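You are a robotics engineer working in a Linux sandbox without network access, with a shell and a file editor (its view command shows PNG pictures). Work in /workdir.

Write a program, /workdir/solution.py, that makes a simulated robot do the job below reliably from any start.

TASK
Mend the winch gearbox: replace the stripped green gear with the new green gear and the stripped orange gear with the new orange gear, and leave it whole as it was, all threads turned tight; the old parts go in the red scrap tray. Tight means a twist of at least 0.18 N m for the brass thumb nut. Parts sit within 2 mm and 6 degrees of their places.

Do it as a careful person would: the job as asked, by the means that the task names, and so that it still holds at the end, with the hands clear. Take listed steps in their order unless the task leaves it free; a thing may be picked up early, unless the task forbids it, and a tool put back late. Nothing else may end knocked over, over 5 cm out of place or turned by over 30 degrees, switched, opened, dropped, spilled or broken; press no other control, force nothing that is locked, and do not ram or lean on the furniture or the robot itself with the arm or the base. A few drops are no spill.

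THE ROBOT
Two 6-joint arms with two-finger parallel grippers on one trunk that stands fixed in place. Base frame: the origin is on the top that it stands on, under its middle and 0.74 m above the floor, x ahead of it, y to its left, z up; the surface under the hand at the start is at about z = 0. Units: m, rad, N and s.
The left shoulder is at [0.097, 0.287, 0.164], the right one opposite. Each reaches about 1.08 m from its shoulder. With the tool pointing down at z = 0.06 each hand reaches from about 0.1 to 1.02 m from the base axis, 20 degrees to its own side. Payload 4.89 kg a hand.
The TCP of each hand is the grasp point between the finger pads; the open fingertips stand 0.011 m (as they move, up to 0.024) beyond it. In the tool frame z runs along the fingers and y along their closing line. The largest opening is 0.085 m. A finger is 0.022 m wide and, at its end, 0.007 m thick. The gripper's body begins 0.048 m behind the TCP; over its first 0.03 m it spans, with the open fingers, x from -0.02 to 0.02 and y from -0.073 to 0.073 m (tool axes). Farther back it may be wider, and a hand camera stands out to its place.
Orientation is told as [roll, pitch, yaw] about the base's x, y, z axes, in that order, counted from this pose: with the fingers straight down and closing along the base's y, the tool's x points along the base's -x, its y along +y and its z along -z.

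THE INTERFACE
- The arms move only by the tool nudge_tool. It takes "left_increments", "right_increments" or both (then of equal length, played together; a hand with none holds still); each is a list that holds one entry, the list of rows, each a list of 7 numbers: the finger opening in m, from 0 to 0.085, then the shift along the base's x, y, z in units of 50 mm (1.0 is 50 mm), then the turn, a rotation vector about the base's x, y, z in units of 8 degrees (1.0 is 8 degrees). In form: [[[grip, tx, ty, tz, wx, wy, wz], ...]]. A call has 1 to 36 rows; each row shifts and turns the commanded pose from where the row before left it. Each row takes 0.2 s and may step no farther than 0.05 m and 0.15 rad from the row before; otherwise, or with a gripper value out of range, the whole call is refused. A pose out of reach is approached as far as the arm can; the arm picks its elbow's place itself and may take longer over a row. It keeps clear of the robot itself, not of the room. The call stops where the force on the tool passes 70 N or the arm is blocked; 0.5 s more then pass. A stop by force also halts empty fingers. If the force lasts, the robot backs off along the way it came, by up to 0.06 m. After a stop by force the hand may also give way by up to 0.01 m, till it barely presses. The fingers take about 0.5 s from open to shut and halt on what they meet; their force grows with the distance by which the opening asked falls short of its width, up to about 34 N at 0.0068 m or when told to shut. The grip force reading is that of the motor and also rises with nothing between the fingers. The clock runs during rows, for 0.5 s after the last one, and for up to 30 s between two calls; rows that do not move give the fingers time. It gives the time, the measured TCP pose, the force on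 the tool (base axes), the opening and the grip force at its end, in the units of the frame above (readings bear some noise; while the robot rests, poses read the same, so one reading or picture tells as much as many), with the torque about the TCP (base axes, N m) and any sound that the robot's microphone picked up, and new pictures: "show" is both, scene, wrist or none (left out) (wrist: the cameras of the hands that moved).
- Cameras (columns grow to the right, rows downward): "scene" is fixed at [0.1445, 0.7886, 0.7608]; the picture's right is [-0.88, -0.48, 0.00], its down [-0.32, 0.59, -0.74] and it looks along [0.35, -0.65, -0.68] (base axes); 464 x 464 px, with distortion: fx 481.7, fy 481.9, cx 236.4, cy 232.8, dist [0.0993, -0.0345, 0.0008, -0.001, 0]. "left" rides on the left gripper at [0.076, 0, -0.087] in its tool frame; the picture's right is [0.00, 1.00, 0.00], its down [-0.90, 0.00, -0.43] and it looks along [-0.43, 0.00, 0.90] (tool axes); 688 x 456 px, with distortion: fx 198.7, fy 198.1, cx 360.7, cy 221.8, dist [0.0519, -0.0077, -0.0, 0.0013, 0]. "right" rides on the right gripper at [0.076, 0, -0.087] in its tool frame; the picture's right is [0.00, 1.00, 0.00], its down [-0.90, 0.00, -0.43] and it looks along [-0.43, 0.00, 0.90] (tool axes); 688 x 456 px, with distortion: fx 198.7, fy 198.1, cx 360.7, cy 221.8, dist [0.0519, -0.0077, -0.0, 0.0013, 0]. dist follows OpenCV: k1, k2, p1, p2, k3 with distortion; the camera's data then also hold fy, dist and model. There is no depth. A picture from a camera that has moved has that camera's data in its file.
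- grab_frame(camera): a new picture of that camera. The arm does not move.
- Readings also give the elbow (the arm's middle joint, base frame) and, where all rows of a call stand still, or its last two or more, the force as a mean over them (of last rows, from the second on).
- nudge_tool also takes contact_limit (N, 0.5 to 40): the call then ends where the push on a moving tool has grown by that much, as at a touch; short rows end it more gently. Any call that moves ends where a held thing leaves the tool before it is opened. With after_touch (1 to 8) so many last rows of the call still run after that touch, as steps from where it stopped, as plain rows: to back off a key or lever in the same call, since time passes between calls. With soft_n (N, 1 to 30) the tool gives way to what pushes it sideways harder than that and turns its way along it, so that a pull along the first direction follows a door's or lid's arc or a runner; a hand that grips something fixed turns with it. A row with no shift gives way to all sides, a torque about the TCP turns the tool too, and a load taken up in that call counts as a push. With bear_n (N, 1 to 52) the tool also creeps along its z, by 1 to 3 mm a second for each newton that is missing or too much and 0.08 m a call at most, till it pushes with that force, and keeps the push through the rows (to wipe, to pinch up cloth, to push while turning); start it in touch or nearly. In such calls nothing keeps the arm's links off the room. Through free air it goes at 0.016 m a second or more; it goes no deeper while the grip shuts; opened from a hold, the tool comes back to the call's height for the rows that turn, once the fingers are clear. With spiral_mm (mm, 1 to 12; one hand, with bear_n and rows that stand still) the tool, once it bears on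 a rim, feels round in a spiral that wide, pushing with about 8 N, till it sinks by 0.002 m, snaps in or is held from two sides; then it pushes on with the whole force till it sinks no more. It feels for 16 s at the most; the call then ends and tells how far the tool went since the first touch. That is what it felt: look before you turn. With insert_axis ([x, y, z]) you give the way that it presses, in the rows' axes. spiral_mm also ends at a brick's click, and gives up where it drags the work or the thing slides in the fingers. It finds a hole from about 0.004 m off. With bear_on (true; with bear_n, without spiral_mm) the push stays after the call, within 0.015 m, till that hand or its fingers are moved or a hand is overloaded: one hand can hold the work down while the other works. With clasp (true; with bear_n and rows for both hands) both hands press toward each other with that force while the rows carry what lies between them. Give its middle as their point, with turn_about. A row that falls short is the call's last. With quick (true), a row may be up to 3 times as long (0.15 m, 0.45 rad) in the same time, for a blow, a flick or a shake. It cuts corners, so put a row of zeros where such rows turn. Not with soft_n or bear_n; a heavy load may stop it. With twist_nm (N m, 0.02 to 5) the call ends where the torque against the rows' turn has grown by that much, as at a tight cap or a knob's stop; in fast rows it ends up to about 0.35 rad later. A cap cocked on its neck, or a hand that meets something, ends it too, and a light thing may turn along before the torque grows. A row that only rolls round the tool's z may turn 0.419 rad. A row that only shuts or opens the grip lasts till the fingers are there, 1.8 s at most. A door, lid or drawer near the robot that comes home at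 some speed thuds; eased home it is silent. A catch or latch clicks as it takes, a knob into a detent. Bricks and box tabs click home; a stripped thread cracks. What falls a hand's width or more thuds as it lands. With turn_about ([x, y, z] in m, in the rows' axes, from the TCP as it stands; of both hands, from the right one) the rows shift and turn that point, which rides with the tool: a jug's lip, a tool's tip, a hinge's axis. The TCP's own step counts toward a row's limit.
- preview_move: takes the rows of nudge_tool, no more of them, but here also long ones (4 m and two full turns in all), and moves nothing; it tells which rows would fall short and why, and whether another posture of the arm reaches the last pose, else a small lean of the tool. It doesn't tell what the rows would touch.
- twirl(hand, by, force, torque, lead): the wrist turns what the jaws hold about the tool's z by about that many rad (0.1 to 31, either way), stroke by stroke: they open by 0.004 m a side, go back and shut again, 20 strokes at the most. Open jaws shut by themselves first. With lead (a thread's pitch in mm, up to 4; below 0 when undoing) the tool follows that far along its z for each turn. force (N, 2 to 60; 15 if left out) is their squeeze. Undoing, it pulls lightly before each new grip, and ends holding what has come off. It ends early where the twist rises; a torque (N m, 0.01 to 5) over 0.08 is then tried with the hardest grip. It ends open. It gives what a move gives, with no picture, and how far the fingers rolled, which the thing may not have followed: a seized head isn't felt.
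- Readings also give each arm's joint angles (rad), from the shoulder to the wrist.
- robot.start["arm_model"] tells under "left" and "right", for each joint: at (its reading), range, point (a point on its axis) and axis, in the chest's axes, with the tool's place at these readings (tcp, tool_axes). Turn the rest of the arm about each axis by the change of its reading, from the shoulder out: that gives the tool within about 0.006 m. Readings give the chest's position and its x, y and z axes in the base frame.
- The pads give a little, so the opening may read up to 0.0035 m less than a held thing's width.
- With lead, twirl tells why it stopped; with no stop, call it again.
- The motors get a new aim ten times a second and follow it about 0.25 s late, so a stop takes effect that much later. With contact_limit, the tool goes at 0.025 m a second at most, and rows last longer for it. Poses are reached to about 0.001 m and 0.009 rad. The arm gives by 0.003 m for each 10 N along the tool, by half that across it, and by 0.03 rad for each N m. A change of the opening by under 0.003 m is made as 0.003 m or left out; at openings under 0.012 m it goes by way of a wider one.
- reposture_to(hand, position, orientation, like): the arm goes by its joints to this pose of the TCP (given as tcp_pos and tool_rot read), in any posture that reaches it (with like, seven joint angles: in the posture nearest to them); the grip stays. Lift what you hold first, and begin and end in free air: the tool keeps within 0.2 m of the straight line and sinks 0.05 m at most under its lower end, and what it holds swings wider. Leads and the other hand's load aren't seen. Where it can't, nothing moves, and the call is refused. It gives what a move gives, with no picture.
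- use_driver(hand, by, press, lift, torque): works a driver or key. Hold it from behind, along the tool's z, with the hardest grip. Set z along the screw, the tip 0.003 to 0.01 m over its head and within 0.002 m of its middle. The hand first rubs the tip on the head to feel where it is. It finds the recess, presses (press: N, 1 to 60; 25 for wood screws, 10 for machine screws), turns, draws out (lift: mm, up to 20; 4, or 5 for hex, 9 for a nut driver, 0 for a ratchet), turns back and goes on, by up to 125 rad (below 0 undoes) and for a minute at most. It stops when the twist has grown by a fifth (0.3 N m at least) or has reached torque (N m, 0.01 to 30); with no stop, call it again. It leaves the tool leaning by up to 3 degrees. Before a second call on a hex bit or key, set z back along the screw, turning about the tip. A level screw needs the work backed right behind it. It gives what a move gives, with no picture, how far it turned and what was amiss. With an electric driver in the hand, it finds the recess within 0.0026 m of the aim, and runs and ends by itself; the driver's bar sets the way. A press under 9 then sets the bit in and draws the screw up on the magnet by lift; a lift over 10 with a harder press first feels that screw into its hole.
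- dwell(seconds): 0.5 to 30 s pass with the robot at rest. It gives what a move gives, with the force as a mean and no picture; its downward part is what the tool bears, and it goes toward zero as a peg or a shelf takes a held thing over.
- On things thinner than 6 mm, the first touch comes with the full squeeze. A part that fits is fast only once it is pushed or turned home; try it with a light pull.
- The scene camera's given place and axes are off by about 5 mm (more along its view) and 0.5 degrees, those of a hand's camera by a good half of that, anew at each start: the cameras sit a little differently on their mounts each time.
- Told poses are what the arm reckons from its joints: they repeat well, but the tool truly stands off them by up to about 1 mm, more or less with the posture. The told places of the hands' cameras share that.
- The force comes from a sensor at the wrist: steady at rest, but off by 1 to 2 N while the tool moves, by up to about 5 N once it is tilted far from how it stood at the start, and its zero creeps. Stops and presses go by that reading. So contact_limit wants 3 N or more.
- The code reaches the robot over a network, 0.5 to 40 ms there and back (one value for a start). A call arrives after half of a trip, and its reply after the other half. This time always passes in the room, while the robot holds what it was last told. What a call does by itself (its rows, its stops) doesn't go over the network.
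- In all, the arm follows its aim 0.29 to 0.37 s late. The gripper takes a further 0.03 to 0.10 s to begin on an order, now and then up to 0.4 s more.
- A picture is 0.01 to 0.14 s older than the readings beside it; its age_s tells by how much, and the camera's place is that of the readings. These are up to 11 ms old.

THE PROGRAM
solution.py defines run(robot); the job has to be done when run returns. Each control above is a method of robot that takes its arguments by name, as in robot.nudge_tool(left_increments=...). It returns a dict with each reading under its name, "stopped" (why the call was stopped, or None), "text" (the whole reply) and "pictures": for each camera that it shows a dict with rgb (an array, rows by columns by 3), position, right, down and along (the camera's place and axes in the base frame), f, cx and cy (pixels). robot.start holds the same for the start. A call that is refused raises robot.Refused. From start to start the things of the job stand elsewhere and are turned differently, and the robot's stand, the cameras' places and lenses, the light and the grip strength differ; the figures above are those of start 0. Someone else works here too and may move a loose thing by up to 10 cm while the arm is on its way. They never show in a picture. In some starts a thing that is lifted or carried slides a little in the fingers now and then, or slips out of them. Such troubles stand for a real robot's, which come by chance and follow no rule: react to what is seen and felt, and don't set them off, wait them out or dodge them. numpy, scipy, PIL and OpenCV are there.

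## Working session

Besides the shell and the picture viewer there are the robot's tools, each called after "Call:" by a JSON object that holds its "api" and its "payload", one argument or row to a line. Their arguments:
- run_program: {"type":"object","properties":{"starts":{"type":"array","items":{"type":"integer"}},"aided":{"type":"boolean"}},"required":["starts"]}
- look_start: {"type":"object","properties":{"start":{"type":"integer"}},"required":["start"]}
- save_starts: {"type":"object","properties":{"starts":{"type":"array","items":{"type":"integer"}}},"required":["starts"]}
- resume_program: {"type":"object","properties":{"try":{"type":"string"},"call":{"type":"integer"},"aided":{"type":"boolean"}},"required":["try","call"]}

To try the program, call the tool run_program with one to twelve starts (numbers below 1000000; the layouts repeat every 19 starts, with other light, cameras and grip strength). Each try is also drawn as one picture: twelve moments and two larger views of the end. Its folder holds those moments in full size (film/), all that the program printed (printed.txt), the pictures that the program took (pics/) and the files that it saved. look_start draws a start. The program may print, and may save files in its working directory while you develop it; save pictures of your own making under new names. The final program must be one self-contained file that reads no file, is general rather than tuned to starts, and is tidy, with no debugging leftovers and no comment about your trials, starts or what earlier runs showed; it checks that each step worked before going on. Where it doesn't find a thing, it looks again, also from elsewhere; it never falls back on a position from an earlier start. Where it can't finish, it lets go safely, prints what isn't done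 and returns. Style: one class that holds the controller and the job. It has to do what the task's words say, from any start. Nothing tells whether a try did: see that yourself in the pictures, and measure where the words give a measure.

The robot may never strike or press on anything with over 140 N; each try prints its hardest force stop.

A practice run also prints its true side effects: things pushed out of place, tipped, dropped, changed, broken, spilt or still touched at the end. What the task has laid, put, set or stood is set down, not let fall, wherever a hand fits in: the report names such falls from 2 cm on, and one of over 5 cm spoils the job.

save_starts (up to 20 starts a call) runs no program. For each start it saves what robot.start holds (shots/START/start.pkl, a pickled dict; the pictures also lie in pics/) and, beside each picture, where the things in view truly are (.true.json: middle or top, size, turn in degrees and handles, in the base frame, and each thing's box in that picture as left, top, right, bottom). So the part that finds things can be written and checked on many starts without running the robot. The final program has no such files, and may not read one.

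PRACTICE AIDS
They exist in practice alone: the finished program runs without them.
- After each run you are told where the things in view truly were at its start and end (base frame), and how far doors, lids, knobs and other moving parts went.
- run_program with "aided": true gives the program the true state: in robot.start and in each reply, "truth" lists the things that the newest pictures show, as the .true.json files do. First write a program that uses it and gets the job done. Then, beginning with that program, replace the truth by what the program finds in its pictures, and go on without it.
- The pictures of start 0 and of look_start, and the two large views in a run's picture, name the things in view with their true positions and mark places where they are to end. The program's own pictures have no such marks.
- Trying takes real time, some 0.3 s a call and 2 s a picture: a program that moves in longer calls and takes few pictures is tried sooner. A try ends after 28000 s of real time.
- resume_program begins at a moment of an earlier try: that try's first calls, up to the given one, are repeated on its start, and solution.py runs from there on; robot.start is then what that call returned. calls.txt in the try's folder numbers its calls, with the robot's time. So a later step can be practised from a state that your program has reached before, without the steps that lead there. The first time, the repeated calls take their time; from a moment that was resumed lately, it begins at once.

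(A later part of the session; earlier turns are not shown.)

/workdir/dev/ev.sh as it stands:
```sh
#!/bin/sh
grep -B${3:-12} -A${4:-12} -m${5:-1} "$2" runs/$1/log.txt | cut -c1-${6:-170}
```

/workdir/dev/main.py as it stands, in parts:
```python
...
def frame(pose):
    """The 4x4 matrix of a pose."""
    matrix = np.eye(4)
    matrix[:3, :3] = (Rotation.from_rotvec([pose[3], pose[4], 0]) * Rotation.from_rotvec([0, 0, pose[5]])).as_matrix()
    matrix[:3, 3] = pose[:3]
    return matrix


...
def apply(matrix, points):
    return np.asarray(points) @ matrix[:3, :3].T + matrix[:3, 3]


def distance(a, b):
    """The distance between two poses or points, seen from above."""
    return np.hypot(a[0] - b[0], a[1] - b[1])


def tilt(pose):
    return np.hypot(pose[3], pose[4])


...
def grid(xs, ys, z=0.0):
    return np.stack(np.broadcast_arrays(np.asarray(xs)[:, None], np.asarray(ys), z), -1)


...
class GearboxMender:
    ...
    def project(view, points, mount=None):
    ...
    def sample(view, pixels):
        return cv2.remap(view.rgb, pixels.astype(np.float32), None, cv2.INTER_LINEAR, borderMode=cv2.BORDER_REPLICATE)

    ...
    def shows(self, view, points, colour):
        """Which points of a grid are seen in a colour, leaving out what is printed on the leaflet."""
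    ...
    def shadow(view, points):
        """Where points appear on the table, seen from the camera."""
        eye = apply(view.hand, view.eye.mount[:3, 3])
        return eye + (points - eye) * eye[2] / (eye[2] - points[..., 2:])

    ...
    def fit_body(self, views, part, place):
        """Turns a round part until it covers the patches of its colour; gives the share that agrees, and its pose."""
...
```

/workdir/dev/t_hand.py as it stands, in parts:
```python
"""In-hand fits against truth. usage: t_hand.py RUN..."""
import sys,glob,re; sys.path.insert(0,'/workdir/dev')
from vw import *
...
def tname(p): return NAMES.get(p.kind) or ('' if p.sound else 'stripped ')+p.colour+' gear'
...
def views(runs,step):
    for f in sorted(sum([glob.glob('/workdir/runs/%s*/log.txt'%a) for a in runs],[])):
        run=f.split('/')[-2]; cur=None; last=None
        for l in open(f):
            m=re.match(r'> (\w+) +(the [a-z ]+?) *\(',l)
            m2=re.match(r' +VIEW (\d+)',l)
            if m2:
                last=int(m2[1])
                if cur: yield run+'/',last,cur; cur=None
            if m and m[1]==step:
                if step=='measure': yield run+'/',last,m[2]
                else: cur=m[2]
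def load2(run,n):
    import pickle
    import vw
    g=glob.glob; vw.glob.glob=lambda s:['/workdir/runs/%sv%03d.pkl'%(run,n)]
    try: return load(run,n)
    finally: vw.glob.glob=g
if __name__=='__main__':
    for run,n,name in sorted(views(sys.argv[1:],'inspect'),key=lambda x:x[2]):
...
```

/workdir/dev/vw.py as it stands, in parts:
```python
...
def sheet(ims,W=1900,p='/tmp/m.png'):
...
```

Call:
{"api": "run_program", "payload": {
  "starts": [120,121,122,123],
  "aided": true
}}

```text
start 120: the program ran to its end; ended at 2627 s after 1623 calls; force stops 0; side effects: none; picture: runs/018_start120/film.png
truly, at the start (base frame, m): bearing bar middle [0.33, 0.034, 0.076], turned -90.0 degrees; green gear middle [0.223, 0.291, 0.017], turned -71.0 degrees; orange gear middle [0.367, 0.198, 0.013], turned 150.0 degrees; blue gear middle [0.33, -0.015, 0.057], turned -90.0 degrees; brass thumb nut middle [0.33, 0.124, 0.078], turned -90.0 degrees; brass thumb nut middle [0.33, -0.055, 0.078], turned -90.0 degrees; stripped green gear middle [0.332, 0.058, 0.048], turned -90.0 degrees; stripped orange gear middle [0.332, 0.022, 0.053], turned -90.0 degrees; red scrap tray inside top [0.31, -0.25, 0.004], turned -90.0 degrees; gearbox leaflet middle [0.586, -0.004, 0.133], turned -86.0 degrees; red scrap tray middle [0.31, -0.25, 0.015], turned -90.0 degrees
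truly, at the end (base frame, m): bearing bar middle [0.33, 0.034, 0.076], turned -90.0 degrees; orange gear middle [0.381, 0.145, 0.02], turned -42.0 degrees; brass thumb nut middle [0.33, 0.124, 0.078], turned -90.0 degrees; stripped green gear middle [0.332, 0.058, 0.048], turned -90.0 degrees; stripped orange gear middle [0.333, 0.022, 0.053], turned -89.0 degrees; red scrap tray middle [0.31, -0.251, 0.015], turned -90.0 degrees

Trying again: the hand did not get to where it was sent.
Trying again: the hand did not get to where it was sent.
Trying again: the hand did not get to where it was sent.
Trying again: the hand did not get to where it was sent.
Trying again: the hand did not get to where it was sent.
Trying again: the hand did not get to where it was sent.
Trying again: the hand did not get to where it was sent.
Trying again: the bearing bar did not come off.
Trying again: the bearing bar did not come off.
Trying again: the bearing bar did not come off.
Trying again: the bearing bar did not come off.
Trying again: the bearing bar did not come off.
Trying again: the bearing bar did not come off.
Trying again: the bearing bar did not come off.
Trying again: the bearing bar did not come off.
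Trying again: the bearing bar did not come off.
Trying again: the bearing bar did not come off.
Trying again: the bearing bar did not come off.
Trying again: the bearing bar did not come off.
Trying again: the bearing bar did not come off.
Trying again: the bearing bar did not come off.
Trying again: the bearing bar did not come off.
Trying again: the bearing bar did not come off.
Trying again: the bearing bar did not come off.
Trying again: the bearing bar did not come off.
Trying again: the bearing bar did not come off.
Trying again: the bearing bar did not come off.
Trying again: the hand did not get to where it was sent.
Trying again: the hand did not get to where it was sent.
Trying again: the hand did not get to where it was sent.
Trying again: the hand did not get to where it was sent.
Trying again: the hand did not get to where it was sent.
Trying again: the hand did not get to where it was sent.
Trying again: the hand did not get to where it was sent.
Trying again: the hand did not get to where it was sent.
Trying again: the hand did not get to where it was sent.
Trying again: the hand did not get to where it was sent.
Trying again: the hand did not get to where it was sent.
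Trying again: the hand did not get to where it was sent.
Trying again: the hand did not get to where it was sent.
Trying again: the hand did not get to where it was sent.
Trying again: the hand did not get to where it was sent.
Trying again: the hand did not get to where it was sent.
Trying again: the hand did not get to where it was sent.
Trying again: the hand did not get to where it was sent.
Trying again: the hand did not get to where it was sent.
Trying again: the hand did not get to where it was sent.

start 121: the program ran to its end; ended at 2893 s after 1751 calls; force stops 0; side effects: none; picture: runs/018_start121/film.png
truly, at the start (base frame, m): bearing bar middle [0.28, 0.034, 0.076], turned -90.0 degrees; green gear middle [0.294, 0.224, 0.017], turned 175.0 degrees; orange gear middle [0.486, 0.289, 0.013], turned 23.0 degrees; blue gear middle [0.28, -0.015, 0.057], turned -90.0 degrees; brass thumb nut middle [0.28, 0.124, 0.078], turned -90.0 degrees; brass thumb nut middle [0.28, -0.055, 0.078], turned -90.0 degrees; stripped green gear middle [0.282, 0.058, 0.048], turned -90.0 degrees; stripped orange gear middle [0.282, 0.022, 0.053], turned -90.0 degrees; red scrap tray inside top [0.26, -0.25, 0.004], turned -90.0 degrees; gearbox leaflet middle [0.51, -0.038, 0.133], turned -86.0 degrees; red scrap tray middle [0.26, -0.25, 0.015], turned -90.0 degrees
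truly, at the end (base frame, m): bearing bar middle [0.28, 0.034, 0.076], turned -90.0 degrees; green gear middle [0.275, 0.122, 0.103], turned -148.0 degrees; orange gear middle [0.355, 0.021, 0.013], turned -18.0 degrees; blue gear middle [0.28, -0.015, 0.057], turned -90.0 degrees; brass thumb nut middle [0.33, -0.174, 0.01], turned -73.0 degrees; stripped green gear middle [0.282, 0.058, 0.048], turned -90.0 degrees; stripped orange gear middle [0.282, 0.022, 0.053], turned -90.0 degrees; gearbox leaflet middle [0.51, -0.038, 0.133], turned -86.0 degrees; red scrap tray middle [0.259, -0.25, 0.015], turned -89.0 degrees

Trying again: the hand did not get to where it was sent.
Trying again: the hand did not get to where it was sent.
Trying again: the hand did not get to where it was sent.
Trying again: the hand did not get to where it was sent.
Trying again: the hand did not get to where it was sent.
Trying again: the hand did not get to where it was sent.
Trying again: the hand did not get to where it was sent.
Trying again: the bearing bar did not come off.
Trying again: the bearing bar did not come off.
Trying again: the bearing bar did not come off.
Trying again: the bearing bar did not come off.
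Trying again: the bearing bar did not come off.
Trying again: the bearing bar did not come off.
Trying again: the bearing bar did not come off.
Trying again: the bearing bar did not come off.
Trying again: the bearing bar did not come off.
Trying again: the bearing bar did not come off.
Trying again: the bearing bar did not come off.
Trying again: the bearing bar did not come off.
Trying again: the bearing bar did not come off.
Trying again: the bearing bar did not come off.
Trying again: the bearing bar did not come off.
Trying again: the bearing bar did not come off.
Trying again: the bearing bar did not come off.
Trying again: the bearing bar did not come off.
Trying again: the bearing bar did not come off.
Trying again: the bearing bar did not come off.
Trying again: the hand did not get to where it was sent.
Trying again: the hand did not get to where it was sent.
Trying again: the hand did not get to where it was sent.
Trying again: the hand did not get to where it was sent.
Trying again: the hand did not get to where it was sent.
Trying again: the hand did not get to where it was sent.
Trying again: the hand did not get to where it was sent.
Trying again: the hand did not get to where it was sent.
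Trying again: the hand did not get to where it was sent.
Trying again: the hand did not get to where it was sent.
Trying again: the hand did not get to where it was sent.
Trying again: the hand did not get to where it was sent.
Trying again: the hand did not get to where it was sent.
Trying again: the hand did not get to where it was sent.
Trying again: the hand did not get to where it was sent.
Trying again: the hand did not get to where it was sent.
Trying again: the hand did not get to where it was sent.
Trying again: the hand did not get to where it was sent.
Trying again: the hand did not get to where it was sent.
Trying again: the hand did not get to where it was sent.

start 122: the program ran to its end; ended at 4401 s after 2891 calls; force stops 0; side effects: none; picture: runs/018_start122/film.png
truly, at the start (base frame, m): bearing bar middle [0.33, 0.084, 0.076], turned -90.0 degrees; green gear middle [0.431, 0.147, 0.017], turned 80.0 degrees; blue gear middle [0.33, 0.035, 0.057], turned -90.0 degrees; brass thumb nut middle [0.33, 0.174, 0.078], turned -90.0 degrees; brass thumb nut middle [0.33, -0.005, 0.078], turned -90.0 degrees; stripped green gear middle [0.332, 0.108, 0.048], turned -90.0 degrees; stripped orange gear middle [0.332, 0.072, 0.053], turned -90.0 degrees; red scrap tray inside top [0.31, -0.2, 0.004], turned -90.0 degrees; gearbox leaflet middle [0.596, 0.187, 0.133], turned -93.0 degrees; red scrap tray middle [0.31, -0.2, 0.015], turned -90.0 degrees
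truly, at the end (base frame, m): bearing bar middle [0.209, 0.174, 0.006], turned 107.0 degrees; green gear middle [0.411, 0.045, 0.015], turned 138.0 degrees; orange gear middle [0.179, 0.12, 0.013], turned 45.0 degrees; blue gear middle [0.254, 0.14, 0.014], turned 62.0 degrees; brass thumb nut middle [0.384, 0.297, 0.013], turned 88.0 degrees; brass thumb nut middle [0.467, 0.16, 0.013], turned 179.0 degrees; stripped green gear middle [0.332, 0.108, 0.048], turned -91.0 degrees; stripped orange gear middle [0.332, 0.072, 0.053], turned -89.0 degrees; red scrap tray inside top [0.31, -0.2, 0.004], turned -90.0 degrees; gearbox leaflet middle [0.596, 0.187, 0.133], turned -93.0 degrees
not get hold of the new orange gear.
Trying again: the new orange gear is no longer where it stood.
Trying again: the hand did not get to where it was sent.
Trying again: the hand did not get to where it was sent.
Trying again: the hand did not get to where it was sent.
Trying again: the hand did not get to where it was sent.
Trying again: the hand did not get to where it was sent.
Trying again: the hand did not get to where it was sent.
Trying again: the hand did not get to where it was sent.
Trying again: the hand did not get to where it was sent.
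Trying again: the hand did not get to where it was sent.
Trying again: the hand did not get to where it was sent.
Trying again: the hand did not get to where it was sent.
Trying again: the hand did not get to where it was sent.
Trying again: the hand did not get to where it was sent.
Trying again: the hand did not get to where it was sent.
Trying again: the hand did not get to where it was sent.
Trying again: the hand did not get to where it was sent.
Trying again: the hand did not get to where it was sent.
Trying again: the hand did not get to where it was sent.
Trying again: the hand did not get to where it was sent.
Trying again: the hand did not get to where it was sent.
Trying again: the fingers did not get hold of the bearing bar.
Trying again: the fingers did not get hold of the bearing bar.
Trying again: the fingers did not get hold of the bearing bar.
Trying again: the fingers did not get hold of the bearing bar.
Trying again: the fingers did not get hold of the bearing bar.
Trying again: the fingers did not get hold of the bearing bar.
Trying again: the fingers did not get hold of the bearing bar.
Trying again: the fingers did not get hold of the bearing bar.
Trying again: the fingers did not get hold of the bearing bar.
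Trying again: the fingers did not get hold of the bearing bar.
Trying again: the fingers did not get hold of the bearing bar.
Trying again: the fingers did not get hold of the bearing bar.
Trying again: the fingers did not get hold of the bearing bar.
Trying again: the fingers did not get hold of the bearing bar.
Trying again: the fingers did not get hold of the bearing bar.
Trying again: the fingers did not get hold of the bearing bar.
Trying again: the fingers did not get hold of the bearing bar.
Trying again: the fingers did not get hold of the bearing bar.
Trying again: the fingers did not get hold of the bearing bar.
Trying again: the fingers did not get hold of the bearing bar.

start 123: the program ran to its end; ended at 3143 s after 1896 calls; force stops 1, the hardest at 70 N; side effects: gb gear1 on the floor; picture: runs/018_start123/film.png
truly, at the start (base frame, m): bearing bar middle [0.28, -0.066, 0.076], turned -90.0 degrees; green gear middle [0.365, -0.115, 0.017], turned 47.0 degrees; orange gear middle [0.332, 0.192, 0.013], turned -130.0 degrees; blue gear middle [0.28, -0.115, 0.057], turned -90.0 degrees; brass thumb nut middle [0.28, 0.024, 0.078], turned -90.0 degrees; brass thumb nut middle [0.28, -0.155, 0.078], turned -90.0 degrees; stripped green gear middle [0.282, -0.042, 0.048], turned -90.0 degrees; stripped orange gear middle [0.282, -0.078, 0.053], turned -90.0 degrees; gearbox leaflet middle [0.556, -0.01, 0.133], turned -88.0 degrees; maze wall middle [0.432, -0.741, 0.018], turned -90.0 degrees; red scrap tray middle [0.26, -0.35, 0.015], turned -90.0 degrees
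truly, at the end (base frame, m): bearing bar middle [0.05, 0.063, 0.01], turned -178.0 degrees; green gear middle [0.356, -0.154, 0.017], turned 128.0 degrees; orange gear middle [-0.759, 0.326, -0.714], turned 170.0 degrees; blue gear middle [0.35, -0.018, 0.008], turned -126.0 degrees; brass thumb nut middle [0.153, -0.126, 0.008], turned 153.0 degrees; brass thumb nut middle [0.445, 0.081, 0.013], turned 157.0 degrees; stripped green gear middle [0.282, -0.042, 0.048], turned -90.0 degrees; stripped orange gear middle [0.283, -0.078, 0.053], turned -88.0 degrees; red scrap tray inside top [0.26, -0.35, 0.004], turned -90.0 degrees; gearbox leaflet middle [0.556, -0.01, 0.133], turned -88.0 degrees; red scrap tray middle [0.26, -0.35, 0.015], turned -90.0 degrees
g again: the hand did not get to where it was sent.
Trying again: the hand did not get to where it was sent.
Trying again: the hand did not get to where it was sent.
Trying again: the hand did not get to where it was sent.
Trying again: the hand did not get to where it was sent.
Trying again: the hand did not get to where it was sent.
Trying again: the hand did not get to where it was sent.
Trying again: the hand did not get to where it was sent.
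Trying again: the hand did not get to where it was sent.
Trying again: the hand did not get to where it was sent.
Trying again: the bearing bar slipped out of the fingers.
Trying again: the hand did not get to where it was sent.
Trying again: the hand did not get to where it was sent.
Trying again: the bearing bar slipped out of the fingers.
Trying again: the hand did not get to where it was sent.
Trying again: the hand did not get to where it was sent.
Trying again: the hand did not get to where it was sent.
Trying again: the hand did not get to where it was sent.
Trying again: the hand did not get to where it was sent.
Trying again: the hand did not get to where it was sent.
Trying again: the hand did not get to where it was sent.
Trying again: the hand did not get to where it was sent.
Trying again: the hand did not get to where it was sent.
Trying again: the hand did not get to where it was sent.
Trying again: the hand did not get to where it was sent.
Trying again: the hand did not get to where it was sent.
Trying again: the hand did not get to where it was sent.
Trying again: the hand did not get to where it was sent.
Trying again: the fingers did not get hold of the blue gear.
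Trying again: the blue gear is no longer where it stood.
Trying again: the fingers did not get hold of the blue gear.
Trying again: the fingers did not get hold of the blue gear.
Trying again: the fingers did not get hold of the blue gear.
Trying again: the fingers did not get hold of the blue gear.
Trying again: the fingers did not get hold of the blue gear.
Trying again: the blue gear is no longer where it stood.
Trying again: the fingers did not get hold of the blue gear.
Trying again: the fingers did not get hold of the blue gear.
Trying again: the fingers did not get hold of the blue gear.
Trying again: the fingers did not get hold of the blue gear.
Trying again: the fingers did not get hold of the blue gear.
Trying again: the fingers did not get hold of the blue gear.
Trying again: the fingers did not get hold of the blue gear.
```

```bash
cd /workdir && grep RESULT runs/018_*/log.txt | cut -c10-220; for s in 120 121 122 123; do dev/ev.sh 018_start$s '<!.*did not get to' 7 0 1 230; echo; done
```

```text
start120/log.txt:RESULT FAIL the new green gear view 17 call 78 [-184.  187.] t126 z[-0.015, 0.046] neither hand can get at the new green gear
start120/log.txt:RESULT FAIL the new orange gear view 25 call 125 [75. -6.] t0 z[0.086, 0.111] neither hand can get at the new orange gear
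start120/log.txt:RESULT FAIL the first nut view 25 call 125 ? the first nut could not be moved
start120/log.txt:RESULT FAIL the second nut view 244 call 989 [89.  0.] t0 z[0.071, 0.086] [-182.   49.] t0 z[0.0, 0.015] neither hand can get at the second nut
start120/log.txt:RESULT FAIL the bearing bar view 244 call 989 ? the bearing bar could not be moved
start120/log.txt:RESULT FAIL the blue gear view 244 call 989 ? the blue gear could not be moved
start121/log.txt:RESULT FAIL the new green gear view 8 call 37 [88.  6.] t0 z[0.086, 0.12] neither hand can get at the new green gear
start121/log.txt:RESULT FAIL the new orange gear view 31 call 135 [-13. -76.] t180 z[0.0, 0.025] neither hand can get at the new orange gear
start121/log.txt:RESULT FAIL the first nut view 31 call 135 ? the first nut could not be moved
start121/log.txt:RESULT FAIL the second nut view 280 call 1117 [90. -0.] t0 z[0.071, 0.086] [-208.  -51.] t39 z[-0.004, 0.024] neither hand can get at the second nut
start121/log.txt:RESULT FAIL the bearing bar view 280 call 1117 ? the bearing bar could not be moved
start121/log.txt:RESULT FAIL the blue gear view 280 call 1117 ? the blue gear could not be moved
start122/log.txt:RESULT FAIL the new green gear view 8 call 37 [-40. -81.] t126 z[-0.015, 0.046] neither hand can get at the new green gear
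start122/log.txt:RESULT FAIL the new orange gear view 8 call 37 ? neither hand can get at the new orange gear
start122/log.txt:RESULT FAIL the first nut view 28 call 193 [212. -54.] t90 z[-0.005, 0.031] [-90.   0.] t0 z[0.071, 0.086] neither hand can get at the first nut
start122/log.txt:RESULT FAIL the second nut view 36 call 296 [212. -54.] t90 z[-0.005, 0.031] [ 75. -14.] t90 z[0.067, 0.101] the second nut could not be moved
start122/log.txt:RESULT FAIL the bearing bar view 638 call 2651 [ 87. 127.] t174 z[-0.015, 0.027] the bearing bar could not be moved
start122/log.txt:RESULT FAIL the blue gear view 665 call 2865 [55. 76.] t155 z[-0.009, 0.036] neither hand can get at the blue gear
start123/log.txt:RESULT FAIL the new green gear view 8 call 37 [-80. -74.] t0 z[0.0, 0.034] neither hand can get at the new green gear
start123/log.txt:RESULT FAIL the new orange gear view 22 call 102 [ 392. 1040.] t90 z[-0.747, -0.682] the new orange gear could not be moved
start123/log.txt:RESULT FAIL the first nut view 144 call 575 [-61. 128.] t180 z[0.0, 0.015] [-90.   1.] t0 z[0.071, 0.086] neither hand can get at the first nut
start123/log.txt:RESULT FAIL the second nut view 152 call 679 [-61. 128.] t180 z[0.0, 0.015] [ 146. -164.] t90 z[-0.005, 0.03] neither hand can get at the second nut
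start123/log.txt:RESULT FAIL the bearing bar view 158 call 716 [114. 117.] t0 z[0.0, 0.02] the bearing bar could not be moved
start123/log.txt:RESULT FAIL the blue gear view 381 call 1688 [ 30. -93.] t180 z[0.0, 0.016] the blue gear could not be moved
  #226 t=401.4 l n10  [419.9 0.5 420.4 | 0.1 0.0 0.2] F [-0.6, -0.3, -0.1] Mz 0.0 op 0.0853 0.1  
  #227 t=402.3 l n1  [419.5 0.4 420.7 | 0.0 0.0 0.2] F [-0.4, -0.7, 0.0] Mz 0.01 op 0.0853 0.1  
    VIEW 51
  #229 t=406.3 l n16  [400.7 299.5 420.4 | 0.0 0.2 91.4] F [-0.3, -0.2, -0.2] Mz 0.0 op 0.0853 0.1  
  #230 t=407.2 l n1  [400.7 299.4 420.4 | 0.0 0.1 91.4] F [-0.4, -0.5, -0.2] Mz 0.0 op 0.0853 0.0  
    VIEW 52
  #232 t=413.3 l n29  [400.0 -260.0 420.1 | -0.1 -0.4 -79.5] F [-0.2, 0.0, 0.6] Mz 0.0 op 0.0853 0.0  {'left hand out of reach, approached as far as the arm can': 'row 27 (row 27: joint 3 at its end (1 is at the shoulder); short b
<! search InterruptedError('the hand did not get to where it was sent')

  #157 t=259.7 l n10  [420.4 0.2 420.3 | 0.1 -0.1 0.1] F [0.2, 0.0, 0.8] Mz -0.01 op 0.0848 0.0  
  #158 t=260.5 l n1  [420.3 -0.0 420.4 | 0.1 -0.1 0.1] F [0.0, -0.3, 0.3] Mz -0.01 op 0.0848 0.0  
    VIEW 38
  #160 t=264.4 l n16  [400.6 299.7 420.6 | 0.0 -0.1 91.7] F [0.2, -0.9, -0.4] Mz -0.01 op 0.0848 0.1  
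  #161 t=265.2 l n1  [400.6 299.6 420.6 | 0.0 -0.1 91.6] F [0.3, -0.6, -0.5] Mz -0.02 op 0.0848 0.0  
    VIEW 39
  #163 t=271.4 l n29  [400.3 -260.3 419.3 | 0.1 -0.2 -79.9] F [0.1, 0.0, 0.2] Mz 0.01 op 0.0848 0.0  {'left hand out of reach, approached as far as the arm can': 'row 27 (row 27: joint 3 at its end (1 is at the shoulder); short by
<! search InterruptedError('the hand did not get to where it was sent')

    VIEW 65
  #410 t=760.0 l n16  [410.4 69.7 150.2 | 0.0 -0.1 135.1] F [0.6, -0.7, 0.9] Mz -0.04 op 0.0851 0.1  
  #411 t=760.9 l n1  [410.4 69.8 150.3 | 0.0 -0.1 135.1] F [0.6, -0.6, 0.9] Mz -0.04 op 0.0851 0.0  
    VIEW 66
      fit_body 0.27 [328.0 146.5 8.2 | 7.6 36.0 2.0] tilt 37 cpu 0.4
< examine False None
  #413 t=768.4 l n35  [400.4 -273.3 401.2 | 0.1 -0.2 -76.2] F [1.3, 0.1, 0.6] Mz -0.04 op 0.0851 0.0  {'left hand out of reach, approached as far as the arm can': 'row 32 (row 32: joint 3 at its end (1 is at the shoulder); short b
<! search InterruptedError('the hand did not get to where it was sent')

  #116 t=206.8 l n10  [420.2 1.0 419.5 | -0.1 -0.4 0.2] F [0.4, -0.1, -0.3] Mz 0.02 op 0.0851 0.0  
  #117 t=207.7 l n1  [420.1 0.9 419.5 | 0.0 -0.4 0.2] F [0.3, -0.2, -0.1] Mz 0.01 op 0.0851 0.2  
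    VIEW 27
  #119 t=211.6 l n16  [400.7 300.2 419.1 | 0.1 0.1 91.6] F [-0.3, -0.3, 0.0] Mz 0.01 op 0.0851 0.0  
  #120 t=212.5 l n1  [400.7 300.2 419.1 | 0.1 0.1 91.5] F [-0.4, -0.3, -0.2] Mz 0.01 op 0.0851 0.0  
    VIEW 28
  #122 t=218.7 l n29  [400.3 -260.5 419.0 | -0.1 -0.2 -80.2] F [0.8, 0.2, 0.2] Mz 0.01 op 0.0851 0.0  {'left hand out of reach, approached as far as the arm can': 'row 27 (row 27: joint 3 at its end (1 is at the shoulder); short b
<! search InterruptedError('the hand did not get to where it was sent')
```

```bash
cd /workdir && dev/ev.sh 018_start122 '> take_by_rim' 32 14 1 260; echo; dev/ev.sh 018_start123 '> fetch' 24 2 1 230
```

```text
  #36 t=65.5 l n1  [330.4 -0.0 419.9 | 0.0 0.0 -0.2] F [0.2, -0.2, 0.5] Mz -0.01 op 0.0851 0.0  
      T green gear [0.411, 0.045, 0.015] 138.0 126 [-0.015, 0.046]
      T stripped green gear [0.332, 0.108, 0.048] -91.0 0 [0.031, 0.065]
      T stripped orange gear [0.332, 0.072, 0.053] -89.0 0 [0.04, 0.065]
    VIEW 8
> transfer the new green gear lay_aside (call 37)
> locate the new green gear (call 37)
  #38 t=66.7 l n2  [329.1 0.5 469.6 | 0.0 -0.1 -0.2] F [0.4, 0.5, -0.1] Mz -0.02 op 0.0851 0.0  
> measure_on_pin the new green gear (call 38)
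  #39 t=70.6 l n16  [329.9 108.0 156.6 | 0.0 0.2 -89.8] F [0.4, 0.4, 0.5] Mz 0.0 op 0.0311 0.1  
  #40 t=71.5 l n1  [329.9 107.9 156.7 | 0.1 0.2 -89.8] F [0.6, 0.4, 0.8] Mz -0.01 op 0.0311 0.0  
    VIEW 9
      scan n126 0.07 [330.2 107.7 30.5 | 0.0 0.0 -82.5] cpu 0.0
      fit n252 0.15 [330.2 107.7 27.8 | 0.0 0.0 -83.7]
      fit n252 0.17 [330.2 108.2 27.9 | 0.0 0.0 -84.6]
< measure_on_pin False None
> search the new green gear (call 41)
  #42 t=75.5 l n16  [329.5 0.0 419.7 | 0.1 -0.3 0.3] F [0.9, 0.2, 0.2] Mz -0.02 op 0.0851 0.1  
  #43 t=76.4 l n1  [329.7 0.1 419.6 | 0.1 -0.3 0.2] F [1.0, 0.3, -0.1] Mz -0.02 op 0.0851 0.0  
    VIEW 10
> examine the new green gear [421.5 42.9 0.0 | 0.0 0.0 0.0] (call 44)
  #46 t=79.4 l n11  [347.5 117.4 150.3 | 0.0 0.2 -44.9] F [0.4, 0.9, 0.5] Mz -0.01 op 0.0851 0.0  
  #47 t=80.3 l n1  [347.4 117.3 150.2 | 0.0 0.1 -44.9] F [0.5, 0.5, 0.6] Mz -0.01 op 0.0851 0.0  
    VIEW 11
  #50 t=84.3 l n16  [347.3 -31.6 149.5 | -0.4 -0.1 44.7] F [0.1, 0.4, 0.6] Mz -0.01 op 0.0851 0.2  
  #51 t=85.2 l n1  [347.4 -31.4 149.5 | -0.4 -0.1 44.7] F [0.1, 0.3, 0.5] Mz -0.02 op 0.0851 0.0  
    VIEW 12
  #54 t=89.2 l n16  [570.0 -105.2 299.1 | 0.0 0.0 135.1] F [0.1, 0.5, 0.2] Mz -0.03 op 0.0851 0.1  
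  #55 t=90.1 l n1  [569.9 -105.2 299.3 | 0.0 0.0 135.1] F [0.1, 0.5, -0.1] Mz -0.03 op 0.0851 0.0  
    VIEW 13
      fit_body 0.50 [421.0 36.3 22.6 | -82.1 -93.2 -14.9] tilt 124 cpu 0.3
< examine True [421.0 36.3 22.6 | -82.1 -93.2 -14.9]
> take_by_rim the new green gear (call 56)
> fetch the new green gear (call 56)
> change_to right (call 56)
  #57 t=96.0 l n24  [420.4 419.8 420.1 | 0.3 0.0 0.0] F [0.7, -0.1, 0.3] Mz -0.02 op 0.0851 0.1  
  #58 t=101.5 l n24  [-214.9 651.2 600.3 | 0.1 0.0 139.9] F [0.9, 1.1, 0.4] Mz -0.03 op 0.0851 0.0  
  #59 t=107.1 r n24  [420.0 -420.1 420.0 | 0.1 -0.1 0.1] F [-0.2, -0.5, 0.6] Mz 0.0 op 0.0851 0.1  
  #60 t=111.8 r n20  [329.6 -0.5 419.4 | -0.1 -0.1 0.1] F [0.1, -0.4, 0.4] Mz 0.0 op 0.0851 0.0  
  #61 t=112.7 r n1  [329.7 -0.6 419.5 | 0.0 -0.1 0.1] F [0.0, -0.6, 0.3] Mz 0.0 op 0.0851 0.0  
    VIEW 14
      scan n36 1.00 [490.0 190.0 0.0 | 0.0 0.0 -4.0] cpu 0.3
      fit n36 0.89 [499.2 190.0 0.0 | 0.0 0.0 -3.4]
> calibrate  (call 62)
  #63 t=115.1 r n7  [330.4 84.2 250.1 | -0.1 -0.1 0.1] F [-0.1, 0.1, 0.4] Mz 0.03 op 0.0851 0.1  
  #64 t=116.0 r n1  [330.3 84.1 250.0 | 0.0 -0.1 0.1] F [-0.2, 0.4, 0.6] Mz 0.02 op 0.0851 0.1  
    VIEW 15

      fit n252 0.11 [281.0 -42.1 34.9 | 0.0 0.0 -77.0]
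      fit n252 0.12 [281.1 -42.0 35.0 | 0.0 0.0 -77.1]
< measure_on_pin False None
> search the new green gear (call 41)
  #42 t=68.8 l n16  [330.5 0.8 419.6 | -0.1 -0.3 0.0] F [-0.8, 0.0, -0.1] Mz 0.01 op 0.0851 0.1  
  #43 t=69.7 l n1  [330.6 0.7 419.5 | -0.1 -0.3 0.0] F [-0.5, 0.4, -0.2] Mz 0.01 op 0.0851 0.0  
    VIEW 10
> examine the new green gear [356.4 -145.1 0.0 | 0.0 0.0 0.0] (call 44)
  #46 t=74.9 l n22  [405.7 -95.6 99.5 | 0.0 0.2 -135.1] F [-0.4, 0.4, 0.3] Mz 0.03 op 0.0851 0.0  
  #47 t=75.8 l n1  [405.8 -95.6 99.6 | 0.0 0.1 -135.0] F [-0.2, 0.4, 0.3] Mz 0.03 op 0.0851 0.1  
    VIEW 11
  #50 t=79.8 l n16  [282.9 -70.2 150.1 | 0.0 -0.3 -45.1] F [1.1, 0.4, -0.3] Mz -0.01 op 0.0851 0.1  
  #51 t=80.7 l n1  [283.1 -70.2 150.0 | 0.0 -0.3 -45.2] F [1.0, 0.1, 0.0] Mz 0.0 op 0.0851 0.1  
    VIEW 12
  #54 t=84.6 l n16  [282.6 -218.7 150.4 | 0.2 0.0 45.1] F [0.1, 0.2, 0.0] Mz 0.0 op 0.0851 0.0  
  #55 t=85.5 l n1  [282.8 -218.6 150.5 | 0.2 0.0 45.1] F [0.2, 0.0, -0.1] Mz 0.0 op 0.0851 0.1  
    VIEW 13
  #58 t=93.5 l n36  [391.6 -198.0 104.8 | -0.2 0.1 169.1] F [-0.2, 0.1, 0.0] Mz 0.01 op 0.0851 0.0  
  #59 t=95.4 l n6  [406.7 -194.9 98.4 | -0.3 0.0 135.4] F [0.0, 0.3, 0.1] Mz 0.0 op 0.0851 0.0  
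  #60 t=96.3 l n1  [406.6 -195.0 98.3 | -0.3 0.0 135.4] F [0.0, 0.5, 0.2] Mz 0.0 op 0.0851 0.1  
    VIEW 14
      fit_body 0.65 [356.0 -144.3 12.2 | 55.6 -166.8 -143.8] tilt 176 cpu 0.3
< examine True [356.0 -144.3 12.2 | 55.6 -166.8 -143.8]
> take_by_rim the new green gear (call 61)
> fetch the new green gear (call 61)
> change_to right (call 61)
  #62 t=104.6 l n35  [419.9 419.0 418.5 | 0.3 0.0 -0.1] F [0.3, -0.5, 0.3] Mz -0.01 op 0.0851 0.0  
```

```bash
cd /workdir && cat > dev/t_body.py <<'E'
"""examine offline. usage: t_body.py RUN..."""
import sys,glob,re; sys.path.insert(0,'/workdir/dev')
from t_hand import *
def cases(runs):
    for f in sorted(sum([glob.glob('/workdir/runs/%s*/log.txt'%a) for a in runs],[])):
        run=f.split('/')[-2]+'/'; cur=None; seen=set()
        for l in open(f):
            m=re.match(r'> examine (.*?) \[(\S+) (\S+) (\S+) \| (\S+) (\S+) (\S+)\]',l)
            if m: cur=(m[1],np.r_[[float(x)/1e3 for x in m.groups()[1:4]],np.radians([float(x) for x in m.groups()[4:]])],[])
            elif cur and 'VIEW' in l: cur[2].append(int(l.split()[1]))
            elif cur and l.startswith('<'):
                if 'examine' in l:
                    key=(cur[0],*np.round(cur[1][:2]/0.01))
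                    if key not in seen and cur[2]: seen.add(key); yield run,*cur
                    cur=None
def get(run,name,ns):
    m,v=load2(run,ns[0]); vs=[v]+[load2(run,n)[1] for n in ns[1:]]
    for w in vs: w.eye=v.eye
    return m,vs,[p for p in m.parts if p.name==name][0]
def truth(vs,p,place):
    c=[t for v in vs for t in (v.truth or []) if t['name']==tname(p)]
    if not c: return None
    t=min(c,key=lambda t:distance(t['centre'],place))
    return t if distance(t['centre'],place)<0.04 else None
def tile(m,v,p,place,pose=None,R=0.05,S=150):
    pts=np.r_[place[:2],0]+grid(np.linspace(-R,R,S),np.linspace(-R,R,S))
    im=np.clip(m.sample(v,m.project(v,pts))*v.eye.white,0,255).astype(np.uint8)
    mask=m.shows(v,pts,p.colour).astype(np.uint8)
    cv2.drawContours(im,cv2.findContours(mask,cv2.RETR_LIST,cv2.CHAIN_APPROX_NONE)[0],-1,(255,0,255),1)
    if pose is not None:
        q=(m.shadow(v,apply(frame(pose),p.body))[:,:2]-place[:2]+R)/(2*R)*(S-1)
        cv2.polylines(im,[cv2.convexHull(np.int32(q[:,::-1]*16))],True,(0,255,255),1,cv2.LINE_AA,4)
    return im
if __name__=='__main__':
    ims=[]
    for k,(run,name,place,ns) in enumerate(cases(sys.argv[1:])):
        m,vs,p=get(run,name,ns)
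        if p.kind=='bar': continue
        t=truth(vs,p,place); q,pose=m.fit_body(vs,p,place[:3]*[1,1,0])
        c=None if pose is None else apply(frame(pose),[0,0,p.body[:,2].max()/2])
        print(k,run[4:-1],ns[0],len(ns),name[4:],'q%.2f'%q,'' if pose is None else '%s t%.0f low %.0f'%(np.round(c*1e3),np.degrees(tilt(pose)),apply(frame(pose),p.body)[:,2].min()*1e3),'| true',t and (np.round(np.array(t['centre'])*1e3),t['tilt']))
        if t:
            im=np.hstack([tile(m,v,p,place,pose,0.03 if p.kind=='nut' else 0.05) for v in vs]); cv2.putText(im,str(k),(3,14),0,0.5,(255,255,255),2); ims.append(np.pad(im,((0,4),(0,620-im.shape[1]),(0,0))))
    sheet(ims)
E
python3 dev/t_body.py 018
```

```text
0 start120 20 4 new green gear q0.54 [ 142. -149.   13.] t124 low -3 | true (array([ 143., -149.,   15.]), 126)
1 start120 28 4 new orange gear q0.35 [339. 113.  76.] t159 low 62 | true (array([336., 110.,  98.]), 0)
2 start120 33 4 new orange gear q0.31 [335. 109.  79.] t170 low 66 | true (array([336., 110.,  98.]), 0)
3 start120 38 4 new orange gear q0.46 [337. 112.  76.] t78 low 49 | true None
4 start120 45 4 first nut q0.26 [335.  98.  14.] t72 low 1 | true (array([330., 124.,  78.]), 0)
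5 start120 247 4 second nut q0.75 [ 282. -145.   11.] t149 low -1 | true (array([ 281., -147.,    8.]), 0)
6 start121 11 4 new green gear q0.25 [282.  56.  16.] t92 low -9 | true (array([274., 122., 103.]), 0)
7 start121 16 4 new green gear q0.28 [280.  55.  23.] t170 low 5 | true (array([274., 122., 103.]), 0)
8 start121 21 3 new green gear q0.54 [273. 131.  84.] t62 low 54 | true None
9 start121 34 2 new orange gear q1.00 [354.  21.  11.] t176 low -2 | true (array([355.,  21.,  13.]), 180)
10 start121 47 3 first nut q0.26 [264.  90.  17.] t127 low 3 | true (array([280., 124.,  78.]), 0)
11 start121 54 3 first nut q0.36 [286.  93.  13.] t55 low 1 | true (array([280., 124.,  78.]), 0)
12 start121 283 4 second nut q0.55 [ 330. -174.    8.] t58 low -3 | true (array([ 330., -174.,   10.]), 39)
13 start122 11 3 new green gear q0.50 [411.  46.  13.] t124 low -3 | true (array([411.,  45.,  15.]), 126)
14 start122 24 3 new orange gear q0.81 [196. 124.  -7.] t169 low -21 | true (array([195., 125.,  13.]), 0)
15 start122 31 4 first nut q0.79 [384. 297.  12.] t89 low -1 | true (array([384., 297.,  13.]), 90)
16 start122 39 4 second nut q0.28 [337. 144.  14.] t57 low 2 | true (array([344., 160.,  84.]), 90)
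17 start122 43 4 second nut q0.23 [335. 145.  12.] t51 low 1 | true (array([344., 160.,  84.]), 90)
18 start122 48 4 second nut q0.25 [326. 147.   8.] t127 low -6 | true (array([344., 160.,  84.]), 90)
19 start122 53 4 second nut q0.16 [367. 283. -32.] t120 low -47 | true None
20 start122 58 4 second nut q0.32 [335. 144.  11.] t50 low -0 | true (array([344., 160.,  84.]), 90)
21 start122 63 4 second nut q0.29 [332. 146.  15.] t38 low 4 | true (array([344., 160.,  84.]), 90)
22 start122 73 4 second nut q0.30 [335. 146.  14.] t84 low 1 | true (array([344., 160.,  84.]), 90)
24 start122 668 3 blue gear q0.62 [254. 140.  13.] t152 low -1 | true (array([254., 140.,  14.]), 155)
25 start123 11 4 new green gear q0.66 [ 355. -145.   -5.] t176 low -22 | true (array([ 355., -145.,   17.]), 0)
26 start123 147 4 first nut q0.96 [ 154. -126.    7.] t179 low -1 | true (array([ 153., -126.,    8.]), 180)
27 start123 155 2 second nut q0.69 [442.  83.   8.] t58 low -4 | true (array([445.,  81.,  13.]), 90)
36 start123 384 2 blue gear q0.62 [377. -36.  13.] t14 low -1 | true (array([374., -35.,   8.]), 180)
37 start123 390 4 blue gear q0.50 [360. -32.  12.] t14 low -2 | true (array([358., -35.,   8.]), 180)
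38 start123 405 3 blue gear q0.53 [353. -38.  14.] t16 low -1 | true (array([352., -36.,   8.]), 180)
```

View /tmp/m.png

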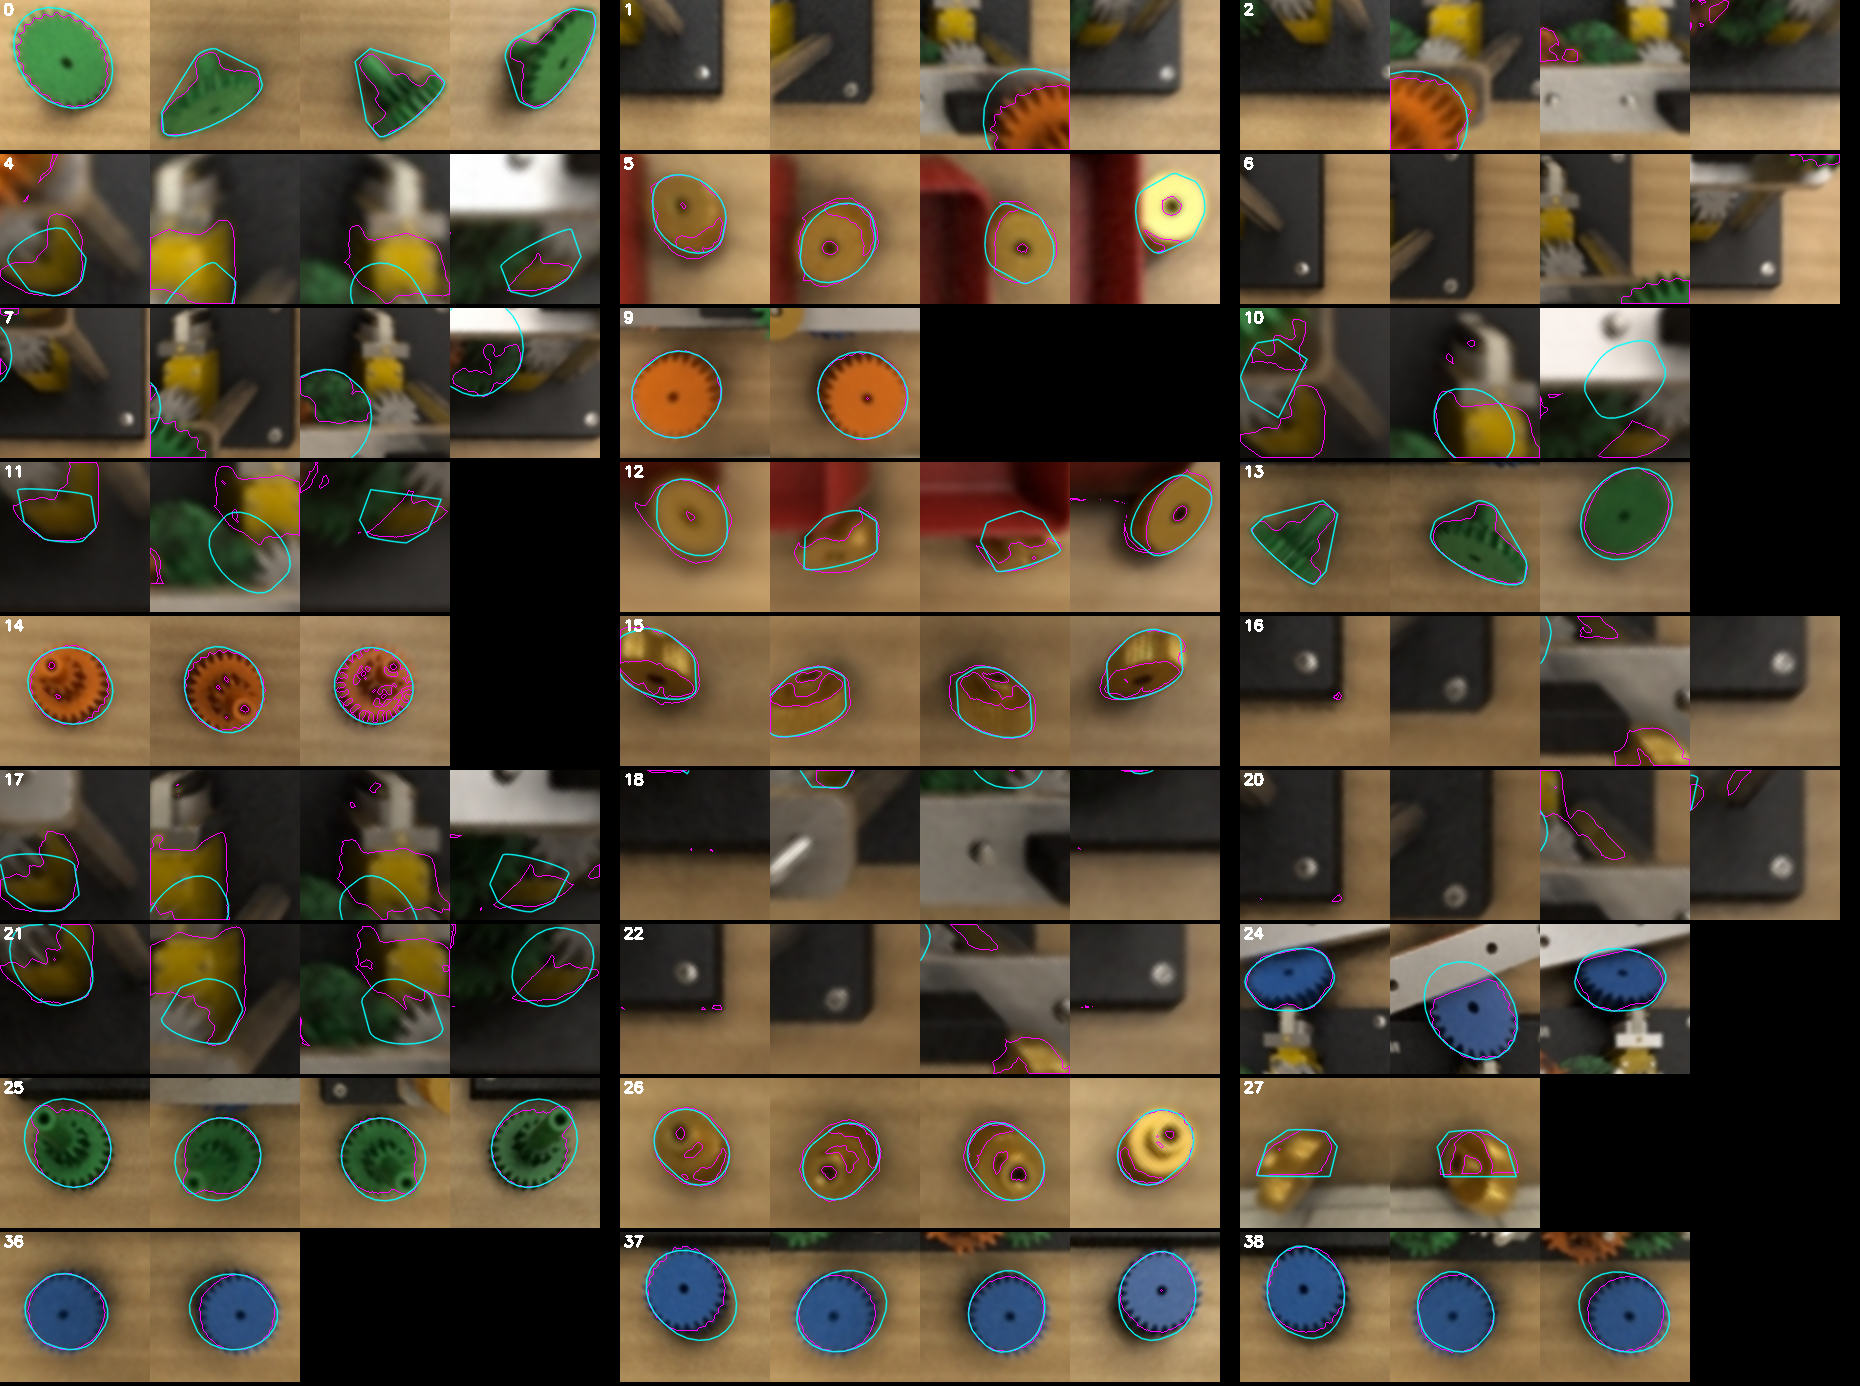

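```bash
cd /workdir && cat > /tmp/c.py <<'E'
import sys; sys.path.insert(0,'/workdir/dev')
from t_body import *
for k,(run,name,place,ns) in enumerate(cases(['018'])):
    if k not in (4,5,10,12,15,17,26,27): continue
    m,vs,p=get(run,name,ns)
    pts=np.r_[place[:2],0]+grid(np.linspace(-.03,.03,100),np.linspace(-.03,.03,100))
    o=[]
    for v in vs:
        c=np.log(m.sample(v,m.project(v,pts))+0.04); k2=m.shows(v,pts,'brass')
        o.append(np.round(np.percentile((c[...,2]-c[...,1])[k2],[5,25,50,75]),2))
    print(k,*o)
E
python3 /tmp/c.py
```

```text
4 [-1.96 -1.3  -0.73 -0.41] [-2.55 -1.82 -1.23 -0.72] [-2.12 -1.48 -0.98 -0.53] [-1.08 -0.83 -0.57 -0.34]
5 [-0.61 -0.51 -0.46 -0.36] [-0.6  -0.53 -0.5  -0.38] [-0.6  -0.51 -0.48 -0.39] [-0.68 -0.42 -0.28 -0.2 ]
10 [-1.97 -1.27 -0.64 -0.34] [-2.54 -1.68 -1.15 -0.64] [-1.28 -0.95 -0.61 -0.33]
12 [-0.65 -0.46 -0.39 -0.31] [-0.6  -0.48 -0.39 -0.3 ] [-0.53 -0.4  -0.32 -0.25] [-0.59 -0.55 -0.51 -0.43]
15 [-0.86 -0.6  -0.42 -0.32] [-0.84 -0.63 -0.56 -0.43] [-0.88 -0.66 -0.54 -0.39] [-0.84 -0.62 -0.42 -0.32]
17 [-2.2  -1.51 -0.98 -0.59] [-3.05 -2.42 -1.78 -0.86] [-2.68 -1.63 -1.1  -0.63] [-1.7  -1.   -0.68 -0.37]
26 [-0.84 -0.64 -0.51 -0.39] [-0.91 -0.7  -0.55 -0.4 ] [-0.86 -0.64 -0.49 -0.37] [-0.86 -0.46 -0.31 -0.25]
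27 [-0.8  -0.65 -0.48 -0.34] [-0.76 -0.56 -0.43 -0.34]
```

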